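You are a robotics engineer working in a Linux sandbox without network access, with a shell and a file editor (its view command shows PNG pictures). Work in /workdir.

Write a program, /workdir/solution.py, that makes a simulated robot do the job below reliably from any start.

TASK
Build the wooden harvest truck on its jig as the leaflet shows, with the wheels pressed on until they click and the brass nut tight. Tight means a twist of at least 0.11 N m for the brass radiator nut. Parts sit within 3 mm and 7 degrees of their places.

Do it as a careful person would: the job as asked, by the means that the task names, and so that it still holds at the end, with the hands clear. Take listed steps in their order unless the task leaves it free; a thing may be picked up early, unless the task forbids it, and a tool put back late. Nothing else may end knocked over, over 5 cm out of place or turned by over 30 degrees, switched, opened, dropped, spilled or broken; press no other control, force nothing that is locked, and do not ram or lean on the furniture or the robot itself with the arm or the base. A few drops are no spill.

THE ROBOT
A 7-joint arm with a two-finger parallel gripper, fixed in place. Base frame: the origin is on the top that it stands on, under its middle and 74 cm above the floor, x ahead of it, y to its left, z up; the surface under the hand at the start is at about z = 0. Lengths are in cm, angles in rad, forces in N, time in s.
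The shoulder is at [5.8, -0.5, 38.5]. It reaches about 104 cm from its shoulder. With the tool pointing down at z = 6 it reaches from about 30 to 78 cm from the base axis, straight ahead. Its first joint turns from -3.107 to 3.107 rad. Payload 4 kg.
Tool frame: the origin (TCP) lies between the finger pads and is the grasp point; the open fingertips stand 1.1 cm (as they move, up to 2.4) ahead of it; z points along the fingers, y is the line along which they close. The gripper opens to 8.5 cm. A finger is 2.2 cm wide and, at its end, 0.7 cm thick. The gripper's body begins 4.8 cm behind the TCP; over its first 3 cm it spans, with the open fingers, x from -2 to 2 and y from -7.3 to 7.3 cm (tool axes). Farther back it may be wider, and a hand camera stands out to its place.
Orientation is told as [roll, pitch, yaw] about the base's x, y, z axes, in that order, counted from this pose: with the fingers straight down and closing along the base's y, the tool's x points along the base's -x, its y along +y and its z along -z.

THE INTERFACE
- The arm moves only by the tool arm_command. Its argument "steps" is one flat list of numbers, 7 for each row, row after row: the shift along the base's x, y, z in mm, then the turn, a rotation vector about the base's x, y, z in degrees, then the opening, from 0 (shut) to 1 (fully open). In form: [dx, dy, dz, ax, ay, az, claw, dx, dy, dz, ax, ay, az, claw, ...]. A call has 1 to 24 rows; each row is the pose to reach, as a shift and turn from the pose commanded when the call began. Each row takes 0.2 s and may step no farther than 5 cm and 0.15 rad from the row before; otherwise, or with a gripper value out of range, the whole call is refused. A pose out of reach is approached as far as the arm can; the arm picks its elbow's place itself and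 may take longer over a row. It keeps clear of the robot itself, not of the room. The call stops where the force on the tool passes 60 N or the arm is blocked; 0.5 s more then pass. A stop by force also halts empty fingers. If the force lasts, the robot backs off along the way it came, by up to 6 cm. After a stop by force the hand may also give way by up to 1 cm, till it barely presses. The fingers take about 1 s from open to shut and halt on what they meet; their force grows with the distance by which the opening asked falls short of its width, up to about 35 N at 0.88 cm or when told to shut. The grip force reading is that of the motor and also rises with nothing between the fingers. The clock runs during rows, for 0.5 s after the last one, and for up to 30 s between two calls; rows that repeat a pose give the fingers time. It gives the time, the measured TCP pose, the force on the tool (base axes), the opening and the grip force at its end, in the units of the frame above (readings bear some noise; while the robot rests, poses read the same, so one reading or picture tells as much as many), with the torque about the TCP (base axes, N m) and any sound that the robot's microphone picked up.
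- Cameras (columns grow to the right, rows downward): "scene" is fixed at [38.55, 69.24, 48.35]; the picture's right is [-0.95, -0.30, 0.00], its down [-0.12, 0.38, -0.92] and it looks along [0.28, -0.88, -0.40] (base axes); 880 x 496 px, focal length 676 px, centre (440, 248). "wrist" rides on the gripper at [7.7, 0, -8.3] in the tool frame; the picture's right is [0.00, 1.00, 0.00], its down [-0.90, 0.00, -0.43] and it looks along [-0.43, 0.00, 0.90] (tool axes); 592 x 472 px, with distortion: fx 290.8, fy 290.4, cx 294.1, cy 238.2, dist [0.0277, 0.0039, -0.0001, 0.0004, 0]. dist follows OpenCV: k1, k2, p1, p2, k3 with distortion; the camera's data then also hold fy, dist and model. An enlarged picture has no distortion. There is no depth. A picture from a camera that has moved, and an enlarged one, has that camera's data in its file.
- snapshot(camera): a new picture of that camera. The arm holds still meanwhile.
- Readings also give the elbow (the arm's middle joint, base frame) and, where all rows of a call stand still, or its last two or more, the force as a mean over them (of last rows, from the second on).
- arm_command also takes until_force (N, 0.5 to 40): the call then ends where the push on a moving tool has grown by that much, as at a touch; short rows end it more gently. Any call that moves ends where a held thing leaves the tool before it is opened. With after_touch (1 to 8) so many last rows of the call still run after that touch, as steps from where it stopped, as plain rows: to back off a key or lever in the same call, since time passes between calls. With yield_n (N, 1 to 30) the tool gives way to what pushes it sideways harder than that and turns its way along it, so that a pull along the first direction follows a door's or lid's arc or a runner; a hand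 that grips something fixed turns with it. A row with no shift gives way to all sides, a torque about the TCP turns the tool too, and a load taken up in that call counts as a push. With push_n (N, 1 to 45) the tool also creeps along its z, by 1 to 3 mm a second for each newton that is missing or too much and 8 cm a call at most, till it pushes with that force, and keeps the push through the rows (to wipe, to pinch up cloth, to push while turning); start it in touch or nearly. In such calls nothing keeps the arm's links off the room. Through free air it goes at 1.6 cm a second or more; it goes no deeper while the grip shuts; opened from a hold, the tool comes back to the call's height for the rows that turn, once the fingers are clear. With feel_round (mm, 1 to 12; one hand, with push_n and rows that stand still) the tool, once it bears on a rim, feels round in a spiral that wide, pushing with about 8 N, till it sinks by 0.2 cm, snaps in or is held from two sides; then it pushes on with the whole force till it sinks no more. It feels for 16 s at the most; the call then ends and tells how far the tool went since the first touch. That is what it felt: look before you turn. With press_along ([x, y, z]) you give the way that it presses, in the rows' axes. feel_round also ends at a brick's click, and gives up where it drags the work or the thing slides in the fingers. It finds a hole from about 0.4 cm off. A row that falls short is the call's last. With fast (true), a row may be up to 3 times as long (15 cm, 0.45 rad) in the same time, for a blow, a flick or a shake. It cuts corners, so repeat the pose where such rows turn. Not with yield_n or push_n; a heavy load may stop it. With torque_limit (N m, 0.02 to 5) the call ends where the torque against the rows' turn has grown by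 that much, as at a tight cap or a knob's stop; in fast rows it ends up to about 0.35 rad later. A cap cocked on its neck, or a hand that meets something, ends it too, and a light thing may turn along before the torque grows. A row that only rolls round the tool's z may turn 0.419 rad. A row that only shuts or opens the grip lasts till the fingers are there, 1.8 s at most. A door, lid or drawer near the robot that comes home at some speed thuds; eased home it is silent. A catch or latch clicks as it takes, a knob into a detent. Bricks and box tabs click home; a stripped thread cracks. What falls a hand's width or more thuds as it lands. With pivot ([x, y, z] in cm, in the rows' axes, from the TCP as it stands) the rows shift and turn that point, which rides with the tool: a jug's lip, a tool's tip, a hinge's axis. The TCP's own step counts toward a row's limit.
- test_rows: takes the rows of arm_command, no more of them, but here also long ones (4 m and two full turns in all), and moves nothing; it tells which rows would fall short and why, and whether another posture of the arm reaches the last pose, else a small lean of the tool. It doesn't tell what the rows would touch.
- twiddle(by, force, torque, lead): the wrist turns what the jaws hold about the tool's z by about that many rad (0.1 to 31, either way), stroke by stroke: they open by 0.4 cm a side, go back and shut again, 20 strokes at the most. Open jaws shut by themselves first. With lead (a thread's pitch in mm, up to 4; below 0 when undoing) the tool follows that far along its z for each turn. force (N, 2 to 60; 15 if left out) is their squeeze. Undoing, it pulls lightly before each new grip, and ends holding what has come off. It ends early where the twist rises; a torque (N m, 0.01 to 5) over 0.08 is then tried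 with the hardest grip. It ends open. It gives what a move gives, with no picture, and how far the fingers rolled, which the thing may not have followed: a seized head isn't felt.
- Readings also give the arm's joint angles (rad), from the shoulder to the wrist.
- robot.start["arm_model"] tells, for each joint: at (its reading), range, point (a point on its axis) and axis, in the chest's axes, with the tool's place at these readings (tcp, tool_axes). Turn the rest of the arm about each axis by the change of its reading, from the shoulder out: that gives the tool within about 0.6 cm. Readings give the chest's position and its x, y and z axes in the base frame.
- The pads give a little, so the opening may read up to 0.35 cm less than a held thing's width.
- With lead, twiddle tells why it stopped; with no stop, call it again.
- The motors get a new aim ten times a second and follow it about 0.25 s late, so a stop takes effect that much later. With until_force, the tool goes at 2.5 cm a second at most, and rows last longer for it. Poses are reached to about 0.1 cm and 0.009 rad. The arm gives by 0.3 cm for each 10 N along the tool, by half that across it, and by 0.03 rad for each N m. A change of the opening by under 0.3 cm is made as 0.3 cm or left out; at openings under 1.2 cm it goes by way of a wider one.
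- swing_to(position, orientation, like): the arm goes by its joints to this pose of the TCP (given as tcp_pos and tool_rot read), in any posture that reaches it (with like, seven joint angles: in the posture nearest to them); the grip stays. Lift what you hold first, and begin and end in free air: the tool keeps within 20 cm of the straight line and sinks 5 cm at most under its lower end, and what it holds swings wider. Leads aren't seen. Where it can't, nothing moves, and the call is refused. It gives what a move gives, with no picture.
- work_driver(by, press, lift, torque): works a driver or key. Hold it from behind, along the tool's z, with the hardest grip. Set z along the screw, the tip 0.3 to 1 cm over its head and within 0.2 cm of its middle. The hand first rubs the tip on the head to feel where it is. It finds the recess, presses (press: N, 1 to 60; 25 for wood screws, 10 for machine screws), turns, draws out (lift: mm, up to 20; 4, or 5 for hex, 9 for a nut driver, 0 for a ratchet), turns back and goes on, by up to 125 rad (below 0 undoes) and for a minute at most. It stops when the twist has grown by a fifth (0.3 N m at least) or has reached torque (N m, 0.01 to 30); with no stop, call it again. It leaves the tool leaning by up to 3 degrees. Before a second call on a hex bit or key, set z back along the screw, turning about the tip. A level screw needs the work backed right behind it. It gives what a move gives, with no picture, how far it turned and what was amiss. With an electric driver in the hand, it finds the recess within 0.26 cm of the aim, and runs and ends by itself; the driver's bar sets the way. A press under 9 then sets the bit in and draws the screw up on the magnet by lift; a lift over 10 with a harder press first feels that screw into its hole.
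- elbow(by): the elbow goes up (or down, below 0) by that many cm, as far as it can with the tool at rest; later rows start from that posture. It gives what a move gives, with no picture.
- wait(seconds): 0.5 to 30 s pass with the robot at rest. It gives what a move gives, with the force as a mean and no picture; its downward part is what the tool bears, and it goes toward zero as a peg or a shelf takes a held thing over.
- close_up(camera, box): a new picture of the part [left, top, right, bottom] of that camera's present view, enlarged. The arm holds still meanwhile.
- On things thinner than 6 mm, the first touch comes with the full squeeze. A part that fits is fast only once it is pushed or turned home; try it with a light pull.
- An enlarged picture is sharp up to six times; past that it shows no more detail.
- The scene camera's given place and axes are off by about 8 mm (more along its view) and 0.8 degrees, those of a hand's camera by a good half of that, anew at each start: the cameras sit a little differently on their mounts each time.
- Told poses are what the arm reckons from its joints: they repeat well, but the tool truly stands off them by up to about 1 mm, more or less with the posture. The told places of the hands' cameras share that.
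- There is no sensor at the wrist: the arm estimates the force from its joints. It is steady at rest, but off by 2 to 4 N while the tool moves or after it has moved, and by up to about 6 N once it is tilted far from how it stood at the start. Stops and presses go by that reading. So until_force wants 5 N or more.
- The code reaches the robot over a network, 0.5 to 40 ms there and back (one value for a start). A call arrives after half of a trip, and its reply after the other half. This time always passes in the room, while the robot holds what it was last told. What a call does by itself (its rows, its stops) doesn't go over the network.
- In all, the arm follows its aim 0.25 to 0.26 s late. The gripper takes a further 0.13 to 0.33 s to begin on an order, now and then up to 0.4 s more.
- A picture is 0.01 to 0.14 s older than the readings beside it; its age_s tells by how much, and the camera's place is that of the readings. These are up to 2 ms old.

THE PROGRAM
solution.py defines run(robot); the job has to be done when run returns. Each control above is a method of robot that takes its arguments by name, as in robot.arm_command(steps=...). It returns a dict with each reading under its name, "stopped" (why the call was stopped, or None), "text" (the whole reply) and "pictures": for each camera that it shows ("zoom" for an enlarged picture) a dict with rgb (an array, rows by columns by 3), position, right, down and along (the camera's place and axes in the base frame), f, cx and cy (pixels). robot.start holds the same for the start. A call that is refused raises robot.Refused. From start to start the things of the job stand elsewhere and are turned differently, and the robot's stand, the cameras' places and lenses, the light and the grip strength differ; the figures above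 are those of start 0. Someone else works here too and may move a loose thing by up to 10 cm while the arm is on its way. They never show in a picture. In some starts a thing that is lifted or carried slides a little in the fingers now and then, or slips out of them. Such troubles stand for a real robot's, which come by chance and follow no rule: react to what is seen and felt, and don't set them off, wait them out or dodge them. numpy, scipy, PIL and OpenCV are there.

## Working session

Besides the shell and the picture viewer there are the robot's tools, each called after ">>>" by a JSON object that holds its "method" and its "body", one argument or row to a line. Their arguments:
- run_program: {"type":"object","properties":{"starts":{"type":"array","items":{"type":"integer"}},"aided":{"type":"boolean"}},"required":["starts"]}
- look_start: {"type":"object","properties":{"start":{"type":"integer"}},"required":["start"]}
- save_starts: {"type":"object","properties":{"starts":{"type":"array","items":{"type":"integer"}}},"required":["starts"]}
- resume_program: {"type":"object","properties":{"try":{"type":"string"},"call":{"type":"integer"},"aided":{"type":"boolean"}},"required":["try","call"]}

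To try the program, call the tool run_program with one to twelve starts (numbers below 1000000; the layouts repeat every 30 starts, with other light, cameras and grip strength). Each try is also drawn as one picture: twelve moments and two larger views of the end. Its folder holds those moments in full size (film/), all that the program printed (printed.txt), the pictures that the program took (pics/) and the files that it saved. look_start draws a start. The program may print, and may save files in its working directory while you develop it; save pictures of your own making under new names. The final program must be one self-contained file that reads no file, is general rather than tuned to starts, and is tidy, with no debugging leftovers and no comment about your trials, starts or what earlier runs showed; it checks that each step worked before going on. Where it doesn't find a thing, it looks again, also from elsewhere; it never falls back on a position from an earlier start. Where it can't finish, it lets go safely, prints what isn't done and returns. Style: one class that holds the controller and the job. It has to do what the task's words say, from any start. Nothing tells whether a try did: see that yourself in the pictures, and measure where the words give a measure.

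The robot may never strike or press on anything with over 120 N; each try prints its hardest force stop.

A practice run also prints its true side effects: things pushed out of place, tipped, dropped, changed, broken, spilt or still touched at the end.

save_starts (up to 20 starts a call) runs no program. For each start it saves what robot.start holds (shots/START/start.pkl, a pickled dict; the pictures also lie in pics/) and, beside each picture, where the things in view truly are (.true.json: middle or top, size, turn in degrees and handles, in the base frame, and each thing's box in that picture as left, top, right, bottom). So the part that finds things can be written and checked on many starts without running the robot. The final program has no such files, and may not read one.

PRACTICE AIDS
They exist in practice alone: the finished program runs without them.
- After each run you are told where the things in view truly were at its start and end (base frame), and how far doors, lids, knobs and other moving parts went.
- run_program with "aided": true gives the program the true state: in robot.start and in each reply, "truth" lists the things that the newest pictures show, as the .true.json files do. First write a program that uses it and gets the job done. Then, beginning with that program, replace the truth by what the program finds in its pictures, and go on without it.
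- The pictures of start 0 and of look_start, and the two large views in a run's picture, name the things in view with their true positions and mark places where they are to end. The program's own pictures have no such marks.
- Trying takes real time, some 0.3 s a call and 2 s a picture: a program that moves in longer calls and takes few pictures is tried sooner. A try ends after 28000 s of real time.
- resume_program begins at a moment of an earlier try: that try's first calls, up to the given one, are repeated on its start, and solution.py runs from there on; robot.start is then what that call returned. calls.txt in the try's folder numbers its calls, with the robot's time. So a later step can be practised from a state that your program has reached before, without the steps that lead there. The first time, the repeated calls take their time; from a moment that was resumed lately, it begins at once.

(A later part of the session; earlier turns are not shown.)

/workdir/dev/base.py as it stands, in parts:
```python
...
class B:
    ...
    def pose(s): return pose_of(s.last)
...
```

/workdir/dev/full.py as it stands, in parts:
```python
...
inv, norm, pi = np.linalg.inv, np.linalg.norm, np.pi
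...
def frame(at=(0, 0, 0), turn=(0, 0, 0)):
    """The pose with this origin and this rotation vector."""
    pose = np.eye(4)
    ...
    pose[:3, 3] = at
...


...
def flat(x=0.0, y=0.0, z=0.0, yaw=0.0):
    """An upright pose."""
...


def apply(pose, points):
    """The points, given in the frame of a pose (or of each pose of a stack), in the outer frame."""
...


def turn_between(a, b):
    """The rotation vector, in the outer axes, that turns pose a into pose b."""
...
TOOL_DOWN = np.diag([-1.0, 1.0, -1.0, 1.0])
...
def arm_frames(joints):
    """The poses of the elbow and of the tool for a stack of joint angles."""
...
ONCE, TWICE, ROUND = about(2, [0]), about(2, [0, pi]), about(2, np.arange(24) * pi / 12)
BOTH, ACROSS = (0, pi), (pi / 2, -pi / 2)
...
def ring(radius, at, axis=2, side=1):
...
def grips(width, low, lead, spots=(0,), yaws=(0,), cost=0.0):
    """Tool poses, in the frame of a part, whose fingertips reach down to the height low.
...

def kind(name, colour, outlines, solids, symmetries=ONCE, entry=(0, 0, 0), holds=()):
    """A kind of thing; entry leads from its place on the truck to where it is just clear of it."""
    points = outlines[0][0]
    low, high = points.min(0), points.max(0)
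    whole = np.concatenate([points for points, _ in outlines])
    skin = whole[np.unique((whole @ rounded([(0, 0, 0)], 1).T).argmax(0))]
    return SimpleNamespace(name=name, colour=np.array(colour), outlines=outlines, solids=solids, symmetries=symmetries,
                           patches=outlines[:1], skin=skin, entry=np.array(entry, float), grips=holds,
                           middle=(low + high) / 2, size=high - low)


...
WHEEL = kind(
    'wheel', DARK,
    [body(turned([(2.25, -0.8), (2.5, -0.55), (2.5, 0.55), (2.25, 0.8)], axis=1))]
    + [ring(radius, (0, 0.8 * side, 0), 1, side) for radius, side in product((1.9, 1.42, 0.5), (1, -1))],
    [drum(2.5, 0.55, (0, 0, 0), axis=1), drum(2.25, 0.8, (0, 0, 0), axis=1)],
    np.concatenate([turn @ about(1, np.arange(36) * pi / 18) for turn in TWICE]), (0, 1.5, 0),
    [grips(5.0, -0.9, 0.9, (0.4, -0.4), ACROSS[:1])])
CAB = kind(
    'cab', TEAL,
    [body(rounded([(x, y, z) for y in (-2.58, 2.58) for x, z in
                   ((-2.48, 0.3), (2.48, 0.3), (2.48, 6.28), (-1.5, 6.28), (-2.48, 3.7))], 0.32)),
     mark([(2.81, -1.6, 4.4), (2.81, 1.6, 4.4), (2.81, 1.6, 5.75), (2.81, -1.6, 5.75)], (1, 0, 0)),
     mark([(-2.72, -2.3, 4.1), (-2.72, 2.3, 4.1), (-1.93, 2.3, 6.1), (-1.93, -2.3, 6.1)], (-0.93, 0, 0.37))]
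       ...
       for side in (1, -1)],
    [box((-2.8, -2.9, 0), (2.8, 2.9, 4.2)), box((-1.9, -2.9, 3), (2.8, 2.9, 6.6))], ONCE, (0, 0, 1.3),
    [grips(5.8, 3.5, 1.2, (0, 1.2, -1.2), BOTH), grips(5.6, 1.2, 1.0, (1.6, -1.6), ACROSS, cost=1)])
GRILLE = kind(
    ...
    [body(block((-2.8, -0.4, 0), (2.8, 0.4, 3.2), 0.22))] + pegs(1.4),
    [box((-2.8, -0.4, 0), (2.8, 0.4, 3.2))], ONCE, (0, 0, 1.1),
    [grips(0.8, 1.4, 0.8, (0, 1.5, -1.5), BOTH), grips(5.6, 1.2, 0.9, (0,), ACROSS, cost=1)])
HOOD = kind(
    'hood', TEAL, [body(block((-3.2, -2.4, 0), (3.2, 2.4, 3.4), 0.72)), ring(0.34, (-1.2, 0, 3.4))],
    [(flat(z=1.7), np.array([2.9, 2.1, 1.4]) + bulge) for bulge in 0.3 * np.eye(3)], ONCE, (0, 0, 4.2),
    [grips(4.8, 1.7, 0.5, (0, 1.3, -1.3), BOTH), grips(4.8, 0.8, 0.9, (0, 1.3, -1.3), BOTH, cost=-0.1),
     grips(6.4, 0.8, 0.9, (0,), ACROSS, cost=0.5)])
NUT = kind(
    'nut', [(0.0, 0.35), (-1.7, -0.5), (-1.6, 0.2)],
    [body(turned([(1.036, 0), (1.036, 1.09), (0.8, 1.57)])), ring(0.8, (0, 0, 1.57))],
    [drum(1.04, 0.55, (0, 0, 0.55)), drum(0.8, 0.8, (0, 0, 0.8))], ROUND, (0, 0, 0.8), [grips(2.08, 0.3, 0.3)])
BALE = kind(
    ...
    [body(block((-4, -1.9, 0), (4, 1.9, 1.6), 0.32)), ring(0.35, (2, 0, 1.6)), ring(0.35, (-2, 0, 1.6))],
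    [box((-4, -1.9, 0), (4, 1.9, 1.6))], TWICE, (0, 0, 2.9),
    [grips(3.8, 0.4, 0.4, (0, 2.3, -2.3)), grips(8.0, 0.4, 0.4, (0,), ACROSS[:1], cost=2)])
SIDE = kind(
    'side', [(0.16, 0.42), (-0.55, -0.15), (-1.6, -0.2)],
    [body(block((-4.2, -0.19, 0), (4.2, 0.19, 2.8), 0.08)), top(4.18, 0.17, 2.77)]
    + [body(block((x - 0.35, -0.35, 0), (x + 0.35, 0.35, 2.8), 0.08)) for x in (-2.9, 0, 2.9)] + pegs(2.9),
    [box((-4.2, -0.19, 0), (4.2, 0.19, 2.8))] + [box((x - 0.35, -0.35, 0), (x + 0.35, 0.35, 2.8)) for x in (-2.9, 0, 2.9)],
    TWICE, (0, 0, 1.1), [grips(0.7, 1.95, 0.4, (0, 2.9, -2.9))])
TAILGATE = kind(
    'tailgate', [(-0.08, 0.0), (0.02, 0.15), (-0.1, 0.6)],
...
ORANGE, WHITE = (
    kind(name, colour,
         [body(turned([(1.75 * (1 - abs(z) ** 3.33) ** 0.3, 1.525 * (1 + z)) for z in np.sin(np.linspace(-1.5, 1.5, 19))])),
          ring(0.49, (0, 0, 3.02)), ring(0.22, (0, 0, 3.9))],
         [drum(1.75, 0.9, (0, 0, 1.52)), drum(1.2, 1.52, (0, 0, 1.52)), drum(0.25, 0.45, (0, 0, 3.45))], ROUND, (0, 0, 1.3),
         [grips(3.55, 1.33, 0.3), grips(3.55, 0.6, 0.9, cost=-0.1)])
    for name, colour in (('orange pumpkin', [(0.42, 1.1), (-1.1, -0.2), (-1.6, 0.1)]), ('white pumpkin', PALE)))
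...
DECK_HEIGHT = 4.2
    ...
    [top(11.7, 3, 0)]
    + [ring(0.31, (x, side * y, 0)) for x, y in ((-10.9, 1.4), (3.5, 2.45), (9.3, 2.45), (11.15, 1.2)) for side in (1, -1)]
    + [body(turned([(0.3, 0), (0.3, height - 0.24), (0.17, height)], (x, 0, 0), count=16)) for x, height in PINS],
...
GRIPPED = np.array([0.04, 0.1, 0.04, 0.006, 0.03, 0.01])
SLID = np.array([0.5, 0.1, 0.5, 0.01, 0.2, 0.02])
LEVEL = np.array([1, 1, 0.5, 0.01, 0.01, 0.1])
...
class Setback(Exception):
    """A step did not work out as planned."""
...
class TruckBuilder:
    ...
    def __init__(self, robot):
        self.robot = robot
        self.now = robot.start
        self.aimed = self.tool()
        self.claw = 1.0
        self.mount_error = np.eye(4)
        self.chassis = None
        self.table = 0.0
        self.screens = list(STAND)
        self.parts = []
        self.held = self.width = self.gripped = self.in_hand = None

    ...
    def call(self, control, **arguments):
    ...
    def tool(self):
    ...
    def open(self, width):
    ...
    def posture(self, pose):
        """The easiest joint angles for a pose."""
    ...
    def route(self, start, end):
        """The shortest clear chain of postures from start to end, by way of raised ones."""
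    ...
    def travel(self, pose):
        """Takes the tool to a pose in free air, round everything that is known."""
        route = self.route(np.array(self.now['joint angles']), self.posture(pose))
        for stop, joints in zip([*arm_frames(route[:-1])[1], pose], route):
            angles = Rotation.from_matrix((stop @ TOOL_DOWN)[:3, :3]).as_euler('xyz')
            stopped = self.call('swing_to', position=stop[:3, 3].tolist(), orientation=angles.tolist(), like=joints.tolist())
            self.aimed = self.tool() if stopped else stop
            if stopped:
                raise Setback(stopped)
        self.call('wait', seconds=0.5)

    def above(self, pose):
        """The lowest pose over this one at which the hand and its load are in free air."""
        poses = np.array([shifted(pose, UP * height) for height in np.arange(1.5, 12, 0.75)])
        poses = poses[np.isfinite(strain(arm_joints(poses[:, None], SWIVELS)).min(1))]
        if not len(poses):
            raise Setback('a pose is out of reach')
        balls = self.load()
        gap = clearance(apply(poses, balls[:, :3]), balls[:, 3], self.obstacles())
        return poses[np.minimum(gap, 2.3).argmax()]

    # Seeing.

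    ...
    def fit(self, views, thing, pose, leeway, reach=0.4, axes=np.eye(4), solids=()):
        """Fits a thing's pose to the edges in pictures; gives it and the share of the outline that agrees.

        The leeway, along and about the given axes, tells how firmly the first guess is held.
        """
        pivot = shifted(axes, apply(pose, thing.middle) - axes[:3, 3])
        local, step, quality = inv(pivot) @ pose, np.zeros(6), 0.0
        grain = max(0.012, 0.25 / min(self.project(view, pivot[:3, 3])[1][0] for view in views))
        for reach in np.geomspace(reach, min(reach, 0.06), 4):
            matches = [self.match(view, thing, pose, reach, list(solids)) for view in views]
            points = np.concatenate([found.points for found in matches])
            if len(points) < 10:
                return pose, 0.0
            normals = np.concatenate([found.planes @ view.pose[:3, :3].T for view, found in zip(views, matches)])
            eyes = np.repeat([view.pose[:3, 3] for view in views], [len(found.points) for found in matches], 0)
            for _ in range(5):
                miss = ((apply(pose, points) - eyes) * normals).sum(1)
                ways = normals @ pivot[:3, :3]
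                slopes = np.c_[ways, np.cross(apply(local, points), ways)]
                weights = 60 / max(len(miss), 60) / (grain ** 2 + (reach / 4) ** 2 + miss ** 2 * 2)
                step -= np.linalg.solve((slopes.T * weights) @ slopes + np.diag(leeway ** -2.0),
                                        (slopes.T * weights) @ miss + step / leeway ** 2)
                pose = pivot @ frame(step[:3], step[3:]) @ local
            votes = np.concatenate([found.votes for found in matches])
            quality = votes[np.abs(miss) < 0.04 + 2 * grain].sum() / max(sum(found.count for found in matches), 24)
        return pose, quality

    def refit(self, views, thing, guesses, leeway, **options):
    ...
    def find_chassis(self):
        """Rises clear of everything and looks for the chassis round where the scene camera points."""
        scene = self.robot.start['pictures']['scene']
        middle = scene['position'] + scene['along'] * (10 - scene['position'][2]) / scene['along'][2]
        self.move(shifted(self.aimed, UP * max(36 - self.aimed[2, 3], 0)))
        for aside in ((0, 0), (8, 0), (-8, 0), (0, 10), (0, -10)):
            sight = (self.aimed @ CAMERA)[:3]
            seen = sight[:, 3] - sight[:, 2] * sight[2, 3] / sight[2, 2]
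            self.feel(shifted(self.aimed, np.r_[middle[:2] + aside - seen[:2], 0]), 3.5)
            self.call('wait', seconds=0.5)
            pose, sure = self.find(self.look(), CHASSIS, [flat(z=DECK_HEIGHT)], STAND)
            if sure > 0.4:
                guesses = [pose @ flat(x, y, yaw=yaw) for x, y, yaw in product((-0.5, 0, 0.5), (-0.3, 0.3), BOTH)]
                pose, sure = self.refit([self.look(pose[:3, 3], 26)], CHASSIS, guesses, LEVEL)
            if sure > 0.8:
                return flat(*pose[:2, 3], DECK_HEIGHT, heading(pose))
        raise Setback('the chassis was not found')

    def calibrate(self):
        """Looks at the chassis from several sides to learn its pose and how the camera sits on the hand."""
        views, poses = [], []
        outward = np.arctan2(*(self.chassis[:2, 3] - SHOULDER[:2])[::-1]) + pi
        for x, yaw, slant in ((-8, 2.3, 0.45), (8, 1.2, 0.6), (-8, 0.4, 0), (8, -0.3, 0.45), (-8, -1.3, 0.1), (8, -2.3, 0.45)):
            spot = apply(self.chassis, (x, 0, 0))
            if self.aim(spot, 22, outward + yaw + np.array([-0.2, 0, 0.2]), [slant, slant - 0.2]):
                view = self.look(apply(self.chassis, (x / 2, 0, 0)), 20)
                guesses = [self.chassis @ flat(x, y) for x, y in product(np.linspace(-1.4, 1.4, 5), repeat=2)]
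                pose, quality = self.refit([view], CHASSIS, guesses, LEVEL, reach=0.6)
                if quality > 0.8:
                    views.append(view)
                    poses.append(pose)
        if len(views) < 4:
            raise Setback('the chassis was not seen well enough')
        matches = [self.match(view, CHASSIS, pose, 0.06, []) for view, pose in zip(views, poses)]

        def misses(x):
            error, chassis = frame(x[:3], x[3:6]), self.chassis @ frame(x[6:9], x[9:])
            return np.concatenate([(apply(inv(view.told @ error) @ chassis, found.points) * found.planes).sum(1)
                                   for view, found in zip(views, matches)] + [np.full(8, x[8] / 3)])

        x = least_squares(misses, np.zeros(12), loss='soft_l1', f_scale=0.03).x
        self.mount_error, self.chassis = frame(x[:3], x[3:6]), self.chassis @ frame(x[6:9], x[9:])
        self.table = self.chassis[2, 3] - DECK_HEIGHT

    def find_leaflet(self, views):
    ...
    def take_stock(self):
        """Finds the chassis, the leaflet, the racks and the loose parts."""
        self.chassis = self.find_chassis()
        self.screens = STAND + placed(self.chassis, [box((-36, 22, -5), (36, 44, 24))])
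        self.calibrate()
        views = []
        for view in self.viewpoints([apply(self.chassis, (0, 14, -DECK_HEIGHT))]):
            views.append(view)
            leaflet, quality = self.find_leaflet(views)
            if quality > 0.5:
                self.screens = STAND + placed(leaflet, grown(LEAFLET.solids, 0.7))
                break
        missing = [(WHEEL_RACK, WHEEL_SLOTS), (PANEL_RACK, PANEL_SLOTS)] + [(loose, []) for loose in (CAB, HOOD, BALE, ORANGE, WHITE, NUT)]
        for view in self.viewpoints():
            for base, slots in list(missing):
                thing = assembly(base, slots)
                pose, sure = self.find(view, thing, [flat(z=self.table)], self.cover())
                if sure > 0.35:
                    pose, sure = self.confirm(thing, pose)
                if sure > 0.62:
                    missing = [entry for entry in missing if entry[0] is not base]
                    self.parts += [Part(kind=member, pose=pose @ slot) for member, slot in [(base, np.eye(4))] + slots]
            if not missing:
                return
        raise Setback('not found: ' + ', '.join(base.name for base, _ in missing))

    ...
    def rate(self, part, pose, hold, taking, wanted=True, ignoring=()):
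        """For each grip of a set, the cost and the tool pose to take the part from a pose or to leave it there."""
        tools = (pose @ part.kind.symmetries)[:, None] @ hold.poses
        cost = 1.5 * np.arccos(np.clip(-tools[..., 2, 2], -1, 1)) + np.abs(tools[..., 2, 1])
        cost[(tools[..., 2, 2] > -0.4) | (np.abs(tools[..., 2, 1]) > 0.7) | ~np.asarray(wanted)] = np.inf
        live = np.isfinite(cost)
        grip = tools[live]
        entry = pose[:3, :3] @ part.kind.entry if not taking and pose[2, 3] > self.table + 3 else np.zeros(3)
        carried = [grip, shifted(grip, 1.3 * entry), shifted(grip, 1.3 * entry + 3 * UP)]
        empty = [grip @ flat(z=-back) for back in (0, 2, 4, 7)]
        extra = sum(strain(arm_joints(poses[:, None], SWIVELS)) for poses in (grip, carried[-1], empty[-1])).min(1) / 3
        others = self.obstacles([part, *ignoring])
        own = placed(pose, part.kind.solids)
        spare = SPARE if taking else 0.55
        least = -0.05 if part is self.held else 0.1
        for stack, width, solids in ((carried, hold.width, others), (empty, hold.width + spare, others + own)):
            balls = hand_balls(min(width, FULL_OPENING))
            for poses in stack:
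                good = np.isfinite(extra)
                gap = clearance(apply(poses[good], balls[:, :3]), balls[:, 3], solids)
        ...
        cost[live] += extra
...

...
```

```bash
cd /workdir/runs; for r in 013_start3 012_start3 014_start4 014_start12 009_start31; do echo == $r; grep -n -i -B3 -A6 "left the tool" $r/diag.txt | cut -c1-170 | head -40; done
```

```text
== 013_start3
== 012_start3
== 014_start4
199-[331 476]   fit 108 nut [-0.04 -0.01 -0.04] [ 0.1 -1.  -0. ] q 0.24
200-[331 476]   fit 108 nut [ 0.49 -0.07 -0.01] [ 0.4 -0.1  0.3] q 0.99
201-[331 476] insert nut cost 0.1 w 2.1 tilt 0/0
202:[332 481]     swing_to [57.97  0.38  9.98] F [-1.9 -0.5 -0.6] op 0.0 stopped: the held thing left the tool; the commanded pose is now the measured one
203:[332 481] SETBACK in insert the held thing left the tool; the commanded pose is now the measured one at [57.97, 0.38, 9.98] op 0.0
204-[332 481] recover 
205-[338 488]   find 109 nut 63.28 0.64 -0.39|0.0 -0.0 -48.5 0.79
206-[339 488]   fit 110 nut [-0.03  0.03 -0.02] [ 2.   0.  -4.1] q 0.91
207-[339 488]   TRUTH brass radiator nut [63.0, 0.6, 0.9] yaw -135.0 tilt 0 [0.0, 1.7]
208-[339 488] pick nut cost 0.2 w 2.1 tilt 0/0
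209-[343 496]   fit 111 nut [ 0.14 -0.39 -0.  ] [-0.2  0.1 75. ] q 0.97
210-[345 499]   fit 112 nut [-0.15 -0.19 -0.  ] [-0.1  0.2 84.6] q 0.97
211-[350 506]   fit 113 nut [-0.06 -0.06 -0.14] [-0.1 -0.6  0. ] q 0.99
212-[350 506] insert nut cost 0.1 w 2.1 tilt 1/1
213:[351 509]     swing_to [60.77 -0.19  5.95] F [-1.9  2.  -0.7] op 0.0 stopped: the held thing left the tool; the commanded pose is now the measured one
214:[351 509] SETBACK in insert the held thing left the tool; the commanded pose is now the measured one at [60.77, -0.19, 5.95] op 0.0
215-[351 509] recover 
216-[357 518]   find 114 nut 59.27 3.45 -0.39|-0.0 0.0 174.2 0.58
217-[358 518]   fit 115 nut [0.06 0.01 0.03] [-0.4 -0.1  0.8] q 0.57
218-[361 521]   find 116 nut 59.42 3.59 -0.40|0.0 0.0 5.4 0.76
219-[362 521]   fit 117 nut [-0.02 -0.01 -0.01] [-14.5   0.1  30.6] q 0.53
220-[365 527]   TRUTH brass radiator nut [59.2, 3.2, 0.9] yaw 160.0 tilt 180 [0.0, 1.7]
== 014_start12
145-[252 404] pick nut cost 0.1 w 2.1 tilt 0/0
146-[257 411]   fit 80 nut [-0.18 -0.52 -0.01] [ 0.  -0.  -6.2] q 0.97
147-[259 414]   fit 81 nut [-0.   -0.01 -0.  ] [ 0.1  0.  19.8] q 0.99
148:[263 419]     arm_command [41.98 23.13  4.38] F [ 0.4  0.3 -0.1] op 0.0 stopped in row 1: the held thing left the tool; the commanded pose is 
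149:[263 419] SETBACK in pick stopped in row 1: the held thing left the tool; the commanded pose is now the measured one at [41.98, 23.13, 4.38] op 0.0
150-[263 419] recover 
151-[269 428]   find 82 nut 41.50 22.99 -0.06|0.0 -0.0 -109.4 0.71
152-[270 428]   fit 83 nut [ 0.01 -0.01  0.  ] [-2.2 -0.   4.7] q 1.00
153-[270 428]   TRUTH brass radiator nut [41.5, 22.9, 0.9] yaw -145.0 tilt 0 [0.0, 1.7]
154-[270 428] pick nut cost 0.1 w 2.1 tilt 0/0
155-[274 441]   fit 84 nut [0.18 0.5  0.  ] [ -0.1   0.1 -27.8] q 0.99
--
225-[397 784]   fit 125 orange pumpkin [-0.01  0.   -0.02] [-1.2 -0.   1.4] q 0.81
226-[402 790]   fit 126 orange pumpkin [0.02 0.   0.  ] [ 0.  -0.2  0. ] q 0.83
227-[402 790] put_down orange pumpkin cost 1.2 w 3.4 tilt 40/40
228:[404 798]     swing_to [58.6   5.3  11.46] F [-1.7 -0.1 -2.4] op 0.0 stopped: the held thing left the tool; the commanded pose is now the measured one
229:[404 798] SETBACK in put_down the held thing left the tool; the commanded pose is now the measured one at [58.6, 5.3, 11.46] op 0.0
230-[404 798] recover 
231-[410 806]   find 127 orange pumpkin 63.09 14.45 -0.15|-0.0 -0.0 -113.1 0.52
232-[411 806]   fit 128 orange pumpkin [-0.04  0.01 -0.02] [-9.7  0.  20.3] q 0.53
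233-[414 809]   find 129 orange pumpkin 63.06 14.19 -0.15|-0.0 -0.0 12.9 0.41
234-[415 809]   fit 130 orange pumpkin [0.19 0.05 0.09] [ 2.8 -0.  -5.9] q 0.52
235-[418 813]   find 131 orange pumpkin 63.45 14.43 -0.15|-0.0 0.0 80.5 0.48
== 009_start31
27-[44 76] pick wheel cost 0.1 w 5.0 tilt 0/0
28-[48 86]   fit 20 wheel [ 0.    0.08 -0.  ] [0.  0.1 0.4] q 1.00
29-[53 90]   fit 21 wheel [-0.04  0.03 -0.  ] [0.  0.  0.1] q 1.00
30:[61 99]     arm_command [ 66.94 -14.97   9.07] F [ 0.1 -0.7 -0.8] op 3.89 stopped in row 2: the held thing left the tool; the commanded pose is now the measured one
31-[62 99]   fit 22 wheel [ 0.   -0.03  0.02] [-0.1  1.3 -0.8] q 0.85
32-[62 99] END real 65 s chassis 50.23 -3.59 4.21|0.1 0.2 135.1grep: 012_start3/diag.txt: No such file or directory
```

```bash
cd /workdir/dev/src && cp -r ../src /workdir/dev/src_v1 && python - <<'EOF'
import re
def sub(fn, a, b, cnt=1):
    s=open(fn).read()
    assert s.count(a)>=1, (fn,a)
    if cnt==1: assert s.count(a)==1, (fn,a,s.count(a))
    open(fn,'w').write(s.replace(a,b))
# parts
sub('20_parts.py', '''def kind(name, colour, outlines, solids, symmetries=ONCE, entry=(0, 0, 0), holds=()):
    """A kind of thing; entry leads from its place on the truck to where it is just clear of it."""
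''','''def kind(name, colour, outlines, solids, symmetries=ONCE, entry=(0, 0, 0), slack=0.0, holds=()):
    """A kind of thing.

    Entry leads from its place on the truck to where it is just clear of its pins; from slack above
    that place it slides home by itself. Spin is the axis of a round thing.
    """
    spin = turn_between(*symmetries[:2]) if len(symmetries) > 2 else np.zeros(3)
''')
sub('20_parts.py', "patches=outlines[:1], skin=skin, entry=np.array(entry, float), grips=holds,\n                           middle=", "patches=outlines[:1], skin=skin, entry=np.array(entry, float), slack=slack, grips=holds,\n                           spin=np.sign(spin.round(3)), middle=")
sub('20_parts.py', "(0, 1.5, 0),\n    [grips(5.0, -0.9, 0.9, (0.4, -0.4), ACROSS[:1])])", "(0, 1.5, 0), 0,\n    [grips(5.0, -1.75, 1.75, (0.4, -0.4), ACROSS[:1]), grips(5.0, -0.9, 0.9, (0.4, -0.4), ACROSS[:1], cost=1.5)])")
sub('20_parts.py', "ONCE, (0, 0, 1.3),\n    [grips(5.8, 3.5", "ONCE, (0, 0, 1.3), 0.5,\n    [grips(5.8, 3.5")
sub('20_parts.py', "ONCE, (0, 0, 1.1),\n    [grips(0.8, 1.4, 0.8, (0, 1.5, -1.5), BOTH), grips(5.6, 1.2, 0.9, (0,), ACROSS, cost=1)])", "ONCE, (0, 0, 1.1), 0.5,\n    [grips(0.8, 0.8, 1.0, (0, 1.5, -1.5), BOTH), grips(5.6, 0.6, 1.0, (0,), ACROSS, cost=1)])")
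sub('20_parts.py', "ONCE, (0, 0, 4.2),\n    [grips(4.8, 1.7, 0.5, (0, 1.3, -1.3), BOTH), grips(4.8, 0.8, 0.9, (0, 1.3, -1.3), BOTH, cost=-0.1),\n     grips(6.4, 0.8, 0.9, (0,), ACROSS, cost=0.5)])", "ONCE, (0, 0, 4.2), 0.6,\n    [grips(4.8, 0.5, 1.0, (0, 1.3, -1.3), BOTH), grips(4.8, 1.2, 0.7, (0, 1.3, -1.3), BOTH, cost=0.6),\n     grips(6.4, 0.8, 0.9, (0,), ACROSS, cost=0.8)])")
sub('20_parts.py', "ROUND, (0, 0, 0.8), [grips(2.08, 0.3, 0.3)])", "ROUND, (0, 0, 0.8), 0,\n    [grips(2.08, 0.14, 0.4)])")
sub('20_parts.py', "TWICE, (0, 0, 2.9),\n    [grips(3.8, 0.4, 0.4, (0, 2.3, -2.3)), grips(8.0, 0.4, 0.4, (0,), ACROSS[:1], cost=2)])", "TWICE, (0, 0, 2.9), 0.6,\n    [grips(3.8, 0.14, 0.6, (0, 2.3, -2.3)), grips(8.0, 0.14, 0.6, (0,), ACROSS[:1], cost=2)])")
sub('20_parts.py', "TWICE, (0, 0, 1.1), [grips(0.7, 1.95, 0.4, (0, 2.9, -2.9))])", "TWICE, (0, 0, 1.1), 0.55, [grips(0.7, 1.25, 0.7, (0, 2.9, -2.9))])")
sub('20_parts.py', "TWICE, (0, 0, 1.1),\n    [grips(0.7, 1.75, 0.4, (0, 1.5, -1.5)), grips(5.6, 1.0, 0.8, (0,), ACROSS[:1], cost=1)])", "TWICE, (0, 0, 1.1), 0.55,\n    [grips(0.7, 1.25, 0.6, (0, 1.5, -1.5)), grips(5.6, 0.5, 0.9, (0,), ACROSS[:1], cost=0.6)])")
sub('20_parts.py', "ROUND, (0, 0, 1.3),\n         [grips(3.55, 1.33, 0.3), grips(3.55, 0.6, 0.9, cost=-0.1)])", "ROUND, (0, 0, 1.3), 0.7,\n         [grips(3.55, 0.7, 0.8), grips(3.55, 1.2, 0.4, cost=1.5)])")
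sub('20_parts.py', "ring(0.31, (x, side * y, 0))", "ring(0.29, (x, side * y, 0))")
sub('20_parts.py', "SLID = np.array([0.5, 0.1, 0.5, 0.01, 0.2, 0.02])", "SLID = np.array([0.05, 0.1, 0.5, 0.01, 0.15, 0.015])")
# arm
sub('30_arm.py', "        self.table = 0.0\n", "")
sub('30_arm.py', '''        route = self.route(np.array(self.now['joint angles']), self.posture(pose))
        for stop, joints in zip([*arm_frames(route[:-1])[1], pose], route):
            angles = Rotation.from_matrix((stop @ TOOL_DOWN)[:3, :3]).as_euler('xyz')
            stopped = self.call('swing_to', position=stop[:3, 3].tolist(), orientation=angles.tolist(), like=joints.tolist())
            self.aimed = self.tool() if stopped else stop
            if stopped:
                raise Setback(stopped)
        self.call('wait', seconds=0.5)
''','''        route = self.route(np.array(self.now['joint angles']), self.posture(pose))
        for stop, joints in zip([*arm_frames(route[:-1])[1], pose], route):
            self.swing(stop, joints)
        self.call('wait', seconds=0.5)

    def swing(self, pose, joints):
        """Goes by the joints to a pose and posture; a way that is refused is taken in two halves."""
        start = np.array(self.now['joint angles'])
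        angles = Rotation.from_matrix((pose @ TOOL_DOWN)[:3, :3]).as_euler('xyz')
        try:
            stopped = self.call('swing_to', position=pose[:3, 3].tolist(), orientation=angles.tolist(), like=joints.tolist())
        except Setback:
            if np.abs(joints - start).max() < 0.2:
                raise
            self.swing(arm_frames((start + joints) / 2)[1], (start + joints) / 2)
            return self.swing(pose, joints)
        self.aimed = self.tool() if stopped else pose
        if stopped:
            raise Setback(stopped)
''')
# vision
sub('40_vision.py', '''        return pose, quality
''','''        twist = turn_between(pivot @ local, pose) @ pose[:3, :3] * thing.spin
        return pose @ frame(turn=-twist), quality
''')
# find
sub('45_find.py', "            if sure > 0.8:\n", "            if sure > 0.62:\n")
sub('45_find.py', "if quality > 0.8:", "if quality > 0.62:")
sub('45_find.py', '''            error, chassis = frame(x[:3], x[3:6]), self.chassis @ frame(x[6:9], x[9:])
            return np.concatenate([(apply(inv(view.told @ error) @ chassis, found.points) * found.planes).sum(1)
                                   for view, found in zip(views, matches)] + [np.full(8, x[8] / 3)])

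        x = least_squares(misses, np.zeros(12), loss='soft_l1', f_scale=0.03).x
        self.mount_error, self.chassis = frame(x[:3], x[3:6]), self.chassis @ frame(x[6:9], x[9:])
        self.table = self.chassis[2, 3] - DECK_HEIGHT
''','''            error, chassis = frame(x[:3], x[3:6]), self.chassis @ flat(x[6], x[7], 0, x[8])
            return np.concatenate([(apply(inv(view.told @ error) @ chassis, found.points) * found.planes).sum(1)
                                   for view, found in zip(views, matches)])

        x = least_squares(misses, np.zeros(9), loss='soft_l1', f_scale=0.03).x
        self.mount_error, self.chassis = frame(x[:3], x[3:6]), self.chassis @ flat(x[6], x[7], 0, x[8])
''')
sub('47_survey.py', "[flat(z=self.table)]", "[flat()]", 2)
sub('50_plan.py', "self.table + 3", "3", 2)
EOF
grep -n "table" *.py | grep "self.table"; cd /workdir; dev/build.sh dev/diag.py; python -c "
exec(open('dev/full.py').read())
for k in (WHEEL,NUT,ORANGE,CAB,SIDE): print(k.name,k.spin,k.slack)"
```

```text
wheel [0. 1. 0.] 0
nut [0. 0. 1.] 0
orange pumpkin [0. 0. 1.] 0.7
cab [0. 0. 0.] 0.5
side [0. 0. 0.] 0.55
```

```bash
cd /workdir/runs; grep -h -A4 "screw_nut" 014_start1/diag.txt | cut -c1-700 | head -12; cat 014_start1/printed.txt | tail -20; ls 014_start1; grep -h "snap" 014_start*/diag.txt | awk '{print}' | cut -c1-120 | head -40
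```

```text
[347 546] screw_nut  home [56.28 -9.34 10.21]
[348 549]     arm_command [56.23 -9.34 10.84] F [-0.3  0.2  2.2] op 2.08 
[349 614]     twiddle [56.08 -9.51 10.55] F [0.7 0.3 0.2] op 3.15 fingers rolled: 17.453 / strokes: 6
[350 686]     twiddle [56.08 -9.49 10.24] F [-0.2 -0.1  1.8] op 3.15 fingers rolled: 15.533 / strokes: 6
[351 725]     twiddle [56.02 -9.53 10.17] F [ 1.5 -1.2  2.1] op 3.2 fingers rolled: 4.712 / strokes: 4 / stopped: the twist at the wrist rose to the torque asked for
stopped in row 5: the force on the tool changed by as much as was asked; the commanded pose now lies on the row's line, as far along as the tool got
the nut is not where it was
stopped in row 3: the force on the tool changed by as much as was asked; the commanded pose now lies on the row's line, as far along as the tool got
stopped in row 4: the force on the tool changed by as much as was asked; the commanded pose now lies on the row's line, as far along as the tool got
stopped in row 9: the force on the tool changed by as much as was asked; the commanded pose now lies on the row's line, as far along as the tool got
the nut is not where it was
the nut is not where it was
stopped in row 3: the force on the tool changed by as much as was asked; the commanded pose now lies on the row's line, as far along as the tool got
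the orange pumpkin is not where it was
calls.txt
diag.txt
film
film.png
log.pkl
pics
printed.txt
solution.py
[72 134]     arm_command [ 52.27 -11.9    4.7 ] F [-0.6 -3.8 -0.9] op 4.95 heard: snap
[103 180]     arm_command [42.26 -1.75  4.66] F [-0.9 -2.3  0.3] op 4.95 heard: snap
[132 222]     arm_command [58.61 -5.63  4.61] F [ 2.2 -0.2  1. ] op 4.95 heard: snap
[162 270]     arm_command [48.58  4.46  4.58] F [0.6 4.2 1.9] op 4.95 heard: snap
[69 112]     arm_command [44.65 18.44  4.67] F [-0.7  0.6  0.7] op 4.91 heard: snap
[116 194]     arm_command [54.69 28.52  4.67] F [-1.5  2.  -0.8] op 4.91 heard: snap
[145 236]     arm_command [50.91 12.08  4.64] F [ 1.7  0.1 -1.5] op 4.91 heard: snap
[175 272]     arm_command [61.05 22.09  4.64] F [ 1.4 -0.5 -0.6] op 4.91 heard: snap
[69 129]     arm_command [55.4  28.52  4.75] F [-1.3 -5.8  0.3] op 4.96 heard: snap
[98 177]     arm_command [41.16 28.4   4.78] F [-1.1 -3.6 -0.8] op 4.96 heard: snap
[129 222]     arm_command [55.41 37.25  4.63] F [ 0.7  0.3 -0.6] op 4.96 heard: snap
[160 271]     arm_command [41.19 37.27  4.7 ] F [ 1.1  1.9 -0.7] op 4.92 heard: snap
[103 205]     arm_command [ 55.43 -11.49   4.66] F [-1.5 -5.4 -1.2] op 4.96 heard: snap
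[131 256]     arm_command [ 41.18 -11.47   4.65] F [-1.9 -5.1  1.5] op 4.96 heard: snap
[162 300]     arm_command [55.43 -2.73  4.64] F [-0.8 -2.3 -1.8] op 4.93 heard: snap
[191 336]     arm_command [41.23 -2.5   4.66] F [ 0.1 -1.6  0.4] op 4.96 heard: snap
[69 135]     arm_command [ 60.37 -16.41   4.64] F [ 1.1 -4.1  2.8] op 4.96 heard: snap
[97 181]     arm_command [ 46.23 -16.47   4.69] F [ 0.6 -3.1  1.3] op 4.96 heard: snap
[127 223]     arm_command [60.38 -7.54  4.75] F [0.8 1.4 2. ] op 4.96 heard: snap
[156 260]     arm_command [46.18 -7.49  4.74] F [2.  1.6 3.6] op 4.92 heard: snap
[69 122]     arm_command [ 60.5  -16.65   4.51] F [ 0.2 -1.9  0.9] op 4.98 heard: snap
[98 157]     arm_command [ 46.27 -16.6    4.4 ] F [-2.2 -1.2 -1.3] op 4.98 heard: snap
[128 201]     arm_command [60.51 -7.48  4.49] F [-0.5  4.4  0.6] op 4.98 heard: snap
[156 250]     arm_command [46.32 -7.55  4.42] F [-1.4  2.7 -0.1] op 4.9 heard: snap
[71 129]     arm_command [ 59.34 -19.04   4.57] F [-1.5 -3.   0.4] op 4.91 heard: snap
[120 215]     arm_command [49.34 -8.95  4.68] F [-2.6 -2.2  1.6] op 4.91 heard: snap
[150 264]     arm_command [ 65.68 -12.7    4.69] F [ 2.4 -0.2 -0.7] op 4.91 heard: snap
[176 312]     arm_command [55.82 -2.48  4.8 ] F [ 1.7  0.  -1. ] op 4.91 heard: snap
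[77 132]     arm_command [44.65 11.38  4.68] F [-3.3  1.7 -0.6] op 4.96 heard: snap
[124 210]     arm_command [54.72 21.41  4.79] F [-1.8  2.2  1. ] op 4.92 heard: snap
[155 252]     arm_command [51.01  5.05  4.71] F [ 2.2 -1.2 -0.7] op 4.92 heard: snap
[184 286]     arm_command [61.04 15.1   4.73] F [ 2.3 -2.6 -0.3] op 4.92 heard: snap
```

```bash
cd /workdir/runs; grep -n -B4 -A3 "SETBACK in \(pick\|insert\|put\)" 014_start1/diag.txt | cut -c1-150 | head -90
```

```text
141-[237 384]   fit 76 hood [ 0.03  0.02 -0.06] [-0.4  0.5  0.1] q 0.99
142-[237 384] pick nut cost 0.2 w 2.1 tilt 0/0
143-[242 391]   fit 77 nut [0.33 0.41 0.  ] [  0.1  -0.  -32.5] q 0.99
144-[243 394]     arm_command [ 45.46 -10.2    6.9 ] F [ 0.2  0.1 -0.2] op 3.73 stopped in row 5: the force on the tool changed by as much as was aske
145:[243 394] SETBACK in pick stopped in row 5: the force on the tool changed by as much as was asked; the commanded pos at [45.46, -10.2, 6.9] op 3.7
146-[243 394] recover 
147-[246 399] pick nut cost 0.2 w 2.1 tilt 0/0
148-[250 402]   fit 78 nut [ 0.41  0.41 -0.  ] [ 0.1 -0.  46.3] q 0.98
149-[252 405]   fit 79 nut [0. 0. 0.] [0. 0. 0.] q 0.00
150:[252 405] SETBACK in pick the nut is not where it was at [45.38, -9.94, 5.04] op 3.73
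151-[252 405] recover 
152-[259 415]   find 80 nut 45.41 -9.87 -0.15|-0.0 -0.0 11.4 0.82
153-[260 415]   fit 81 nut [ 0.01 -0.    0.  ] [ 0.2 -0.  -0.4] q 1.00
--
155-[260 415] pick nut cost 0.2 w 2.1 tilt 0/0
156-[264 423]   fit 82 nut [ 0.4  -0.3  -0.01] [-0.  -0.  16.1] q 0.97
157-[266 426]   fit 83 nut [-0.03 -0.02 -0.  ] [ 0.   0.2 29.3] q 0.99
158-[267 427]     arm_command [45.02 -9.89  4.98] F [-0.3 -0.4  2. ] op 3.73 stopped in row 3: the force on the tool changed by as much as was aske
159:[267 427] SETBACK in pick stopped in row 3: the force on the tool changed by as much as was asked; the commanded pos at [45.02, -9.89, 4.98] op 3.
160-[267 427] recover 
161-[270 433] pick nut cost 0.2 w 2.1 tilt 0/0
162-[274 436]   fit 84 nut [ 0.49 -0.31 -0.  ] [ 0.  -0.  22.2] q 0.98
163-[275 439]     arm_command [ 45.21 -10.02   5.64] F [-2.  -1.5  3. ] op 3.73 stopped in row 4: the force on the tool changed by as much as was aske
164:[275 439] SETBACK in pick stopped in row 4: the force on the tool changed by as much as was asked; the commanded pos at [45.21, -10.02, 5.64] op 3
165-[275 439] recover 
166-[278 445] pick nut cost 0.6 w 2.1 tilt 8/8
167-[282 452]   fit 85 nut [-0.57 -0.39  0.08] [ 7.  -0.  50.2] q 0.99
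168-[284 455]   fit 86 nut [-0.04 -0.1   0.  ] [ 6.9  0.  49.6] q 0.99
169-[285 457]     arm_command [44.79 -9.72  3.05] F [-0.4  0.2  1.3] op 3.73 stopped in row 9: the force on the tool changed by as much as was aske
170:[285 457] SETBACK in pick stopped in row 9: the force on the tool changed by as much as was asked; the commanded pos at [44.79, -9.72, 3.05] op 3.
171-[285 457] recover 
172-[288 464] pick nut cost 0.3 w 2.1 tilt 0/0
173-[293 475]   fit 87 nut [ 0.28 -0.35 -0.01] [  0.    0.  -18.3] q 0.96
174-[295 478]   fit 88 nut [-0.13 -0.2   0.  ] [-0.  -0.  -3.8] q 0.00
175:[295 478] SETBACK in pick the nut is not where it was at [45.35, -9.85, 5.06] op 3.73
176-[295 478] recover 
177-[302 488]   find 89 nut 45.42 -9.84 -0.15|0.0 -0.0 -44.1 0.79
178-[303 488]   fit 90 nut [-0.01  0.01 -0.01] [-0.3 -0.   0.5] q 1.00
179-[303 488]   TRUTH brass radiator nut [45.4, -9.9, 0.9] yaw -65.0 tilt 0 [0.0, 1.7]
180-[303 488] pick nut cost 0.2 w 2.1 tilt 0/0
181-[307 494]   fit 91 nut [0.32 0.36 0.  ] [-0.1 -0.  41.4] q 0.99
182-[309 497]   fit 92 nut [0. 0. 0.] [0. 0. 0.] q 0.00
183:[309 497] SETBACK in pick the nut is not where it was at [45.37, -9.84, 5.1] op 3.67
184-[309 497] recover 
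185-[316 507]   find 93 nut 45.41 -9.87 -0.15|-0.0 -0.0 -5.3 0.79
186-[317 507]   fit 94 nut [0.01 0.01 0.  ] [ 0.1 -0.  -0.1] q 1.00
--
188-[317 507] pick nut cost 0.2 w 2.1 tilt 0/0
189-[321 516]   fit 95 nut [ 0.38 -0.32 -0.  ] [-0.1 -0.  17.4] q 0.97
190-[323 518]   fit 96 nut [-0.05 -0.01 -0.  ] [-0.1  0.4 42.6] q 0.97
191-[324 520]     arm_command [44.75 -9.77  5.  ] F [ 0.1 -0.1  1.4] op 3.73 stopped in row 3: the force on the tool changed by as much as was aske
192:[324 520] SETBACK in pick stopped in row 3: the force on the tool changed by as much as was asked; the commanded pos at [44.75, -9.77, 5.0] op 3.7
193-[324 520] recover 
194-[327 526] pick nut cost 0.2 w 2.1 tilt 0/0
195-[331 529]   fit 97 nut [ 0.48 -0.33 -0.01] [ -0.   -0.1 -13.6] q 0.98
--
262-[448 885]   fit 136 tailgate [ 0.04 -0.02 -0.05] [1.3 0.1 0.8] q 0.80
263-[448 885] pick orange pumpkin cost 0.2 w 3.5 tilt 0/0
264-[452 898]   fit 137 orange pumpkin [ 0.42  0.28 -0.01] [-0.   0.   8.2] q 0.87
265-[454 901]   fit 138 orange pumpkin [0. 0. 0.] [0. 0. 0.] q 0.00
266:[454 901] SETBACK in pick the orange pumpkin is not where it was at [33.45, 28.3, 5.95] op 5.2
267-[454 901] recover 
268-[460 909]   find 139 orange pumpkin 30.52 37.69 -0.18|0.0 0.0 13.4 0.95
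269-[461 909]   fit 140 orange pumpkin [ 0.   -0.01 -0.  ] [-0.2 -0.   0.4] q 0.81
```

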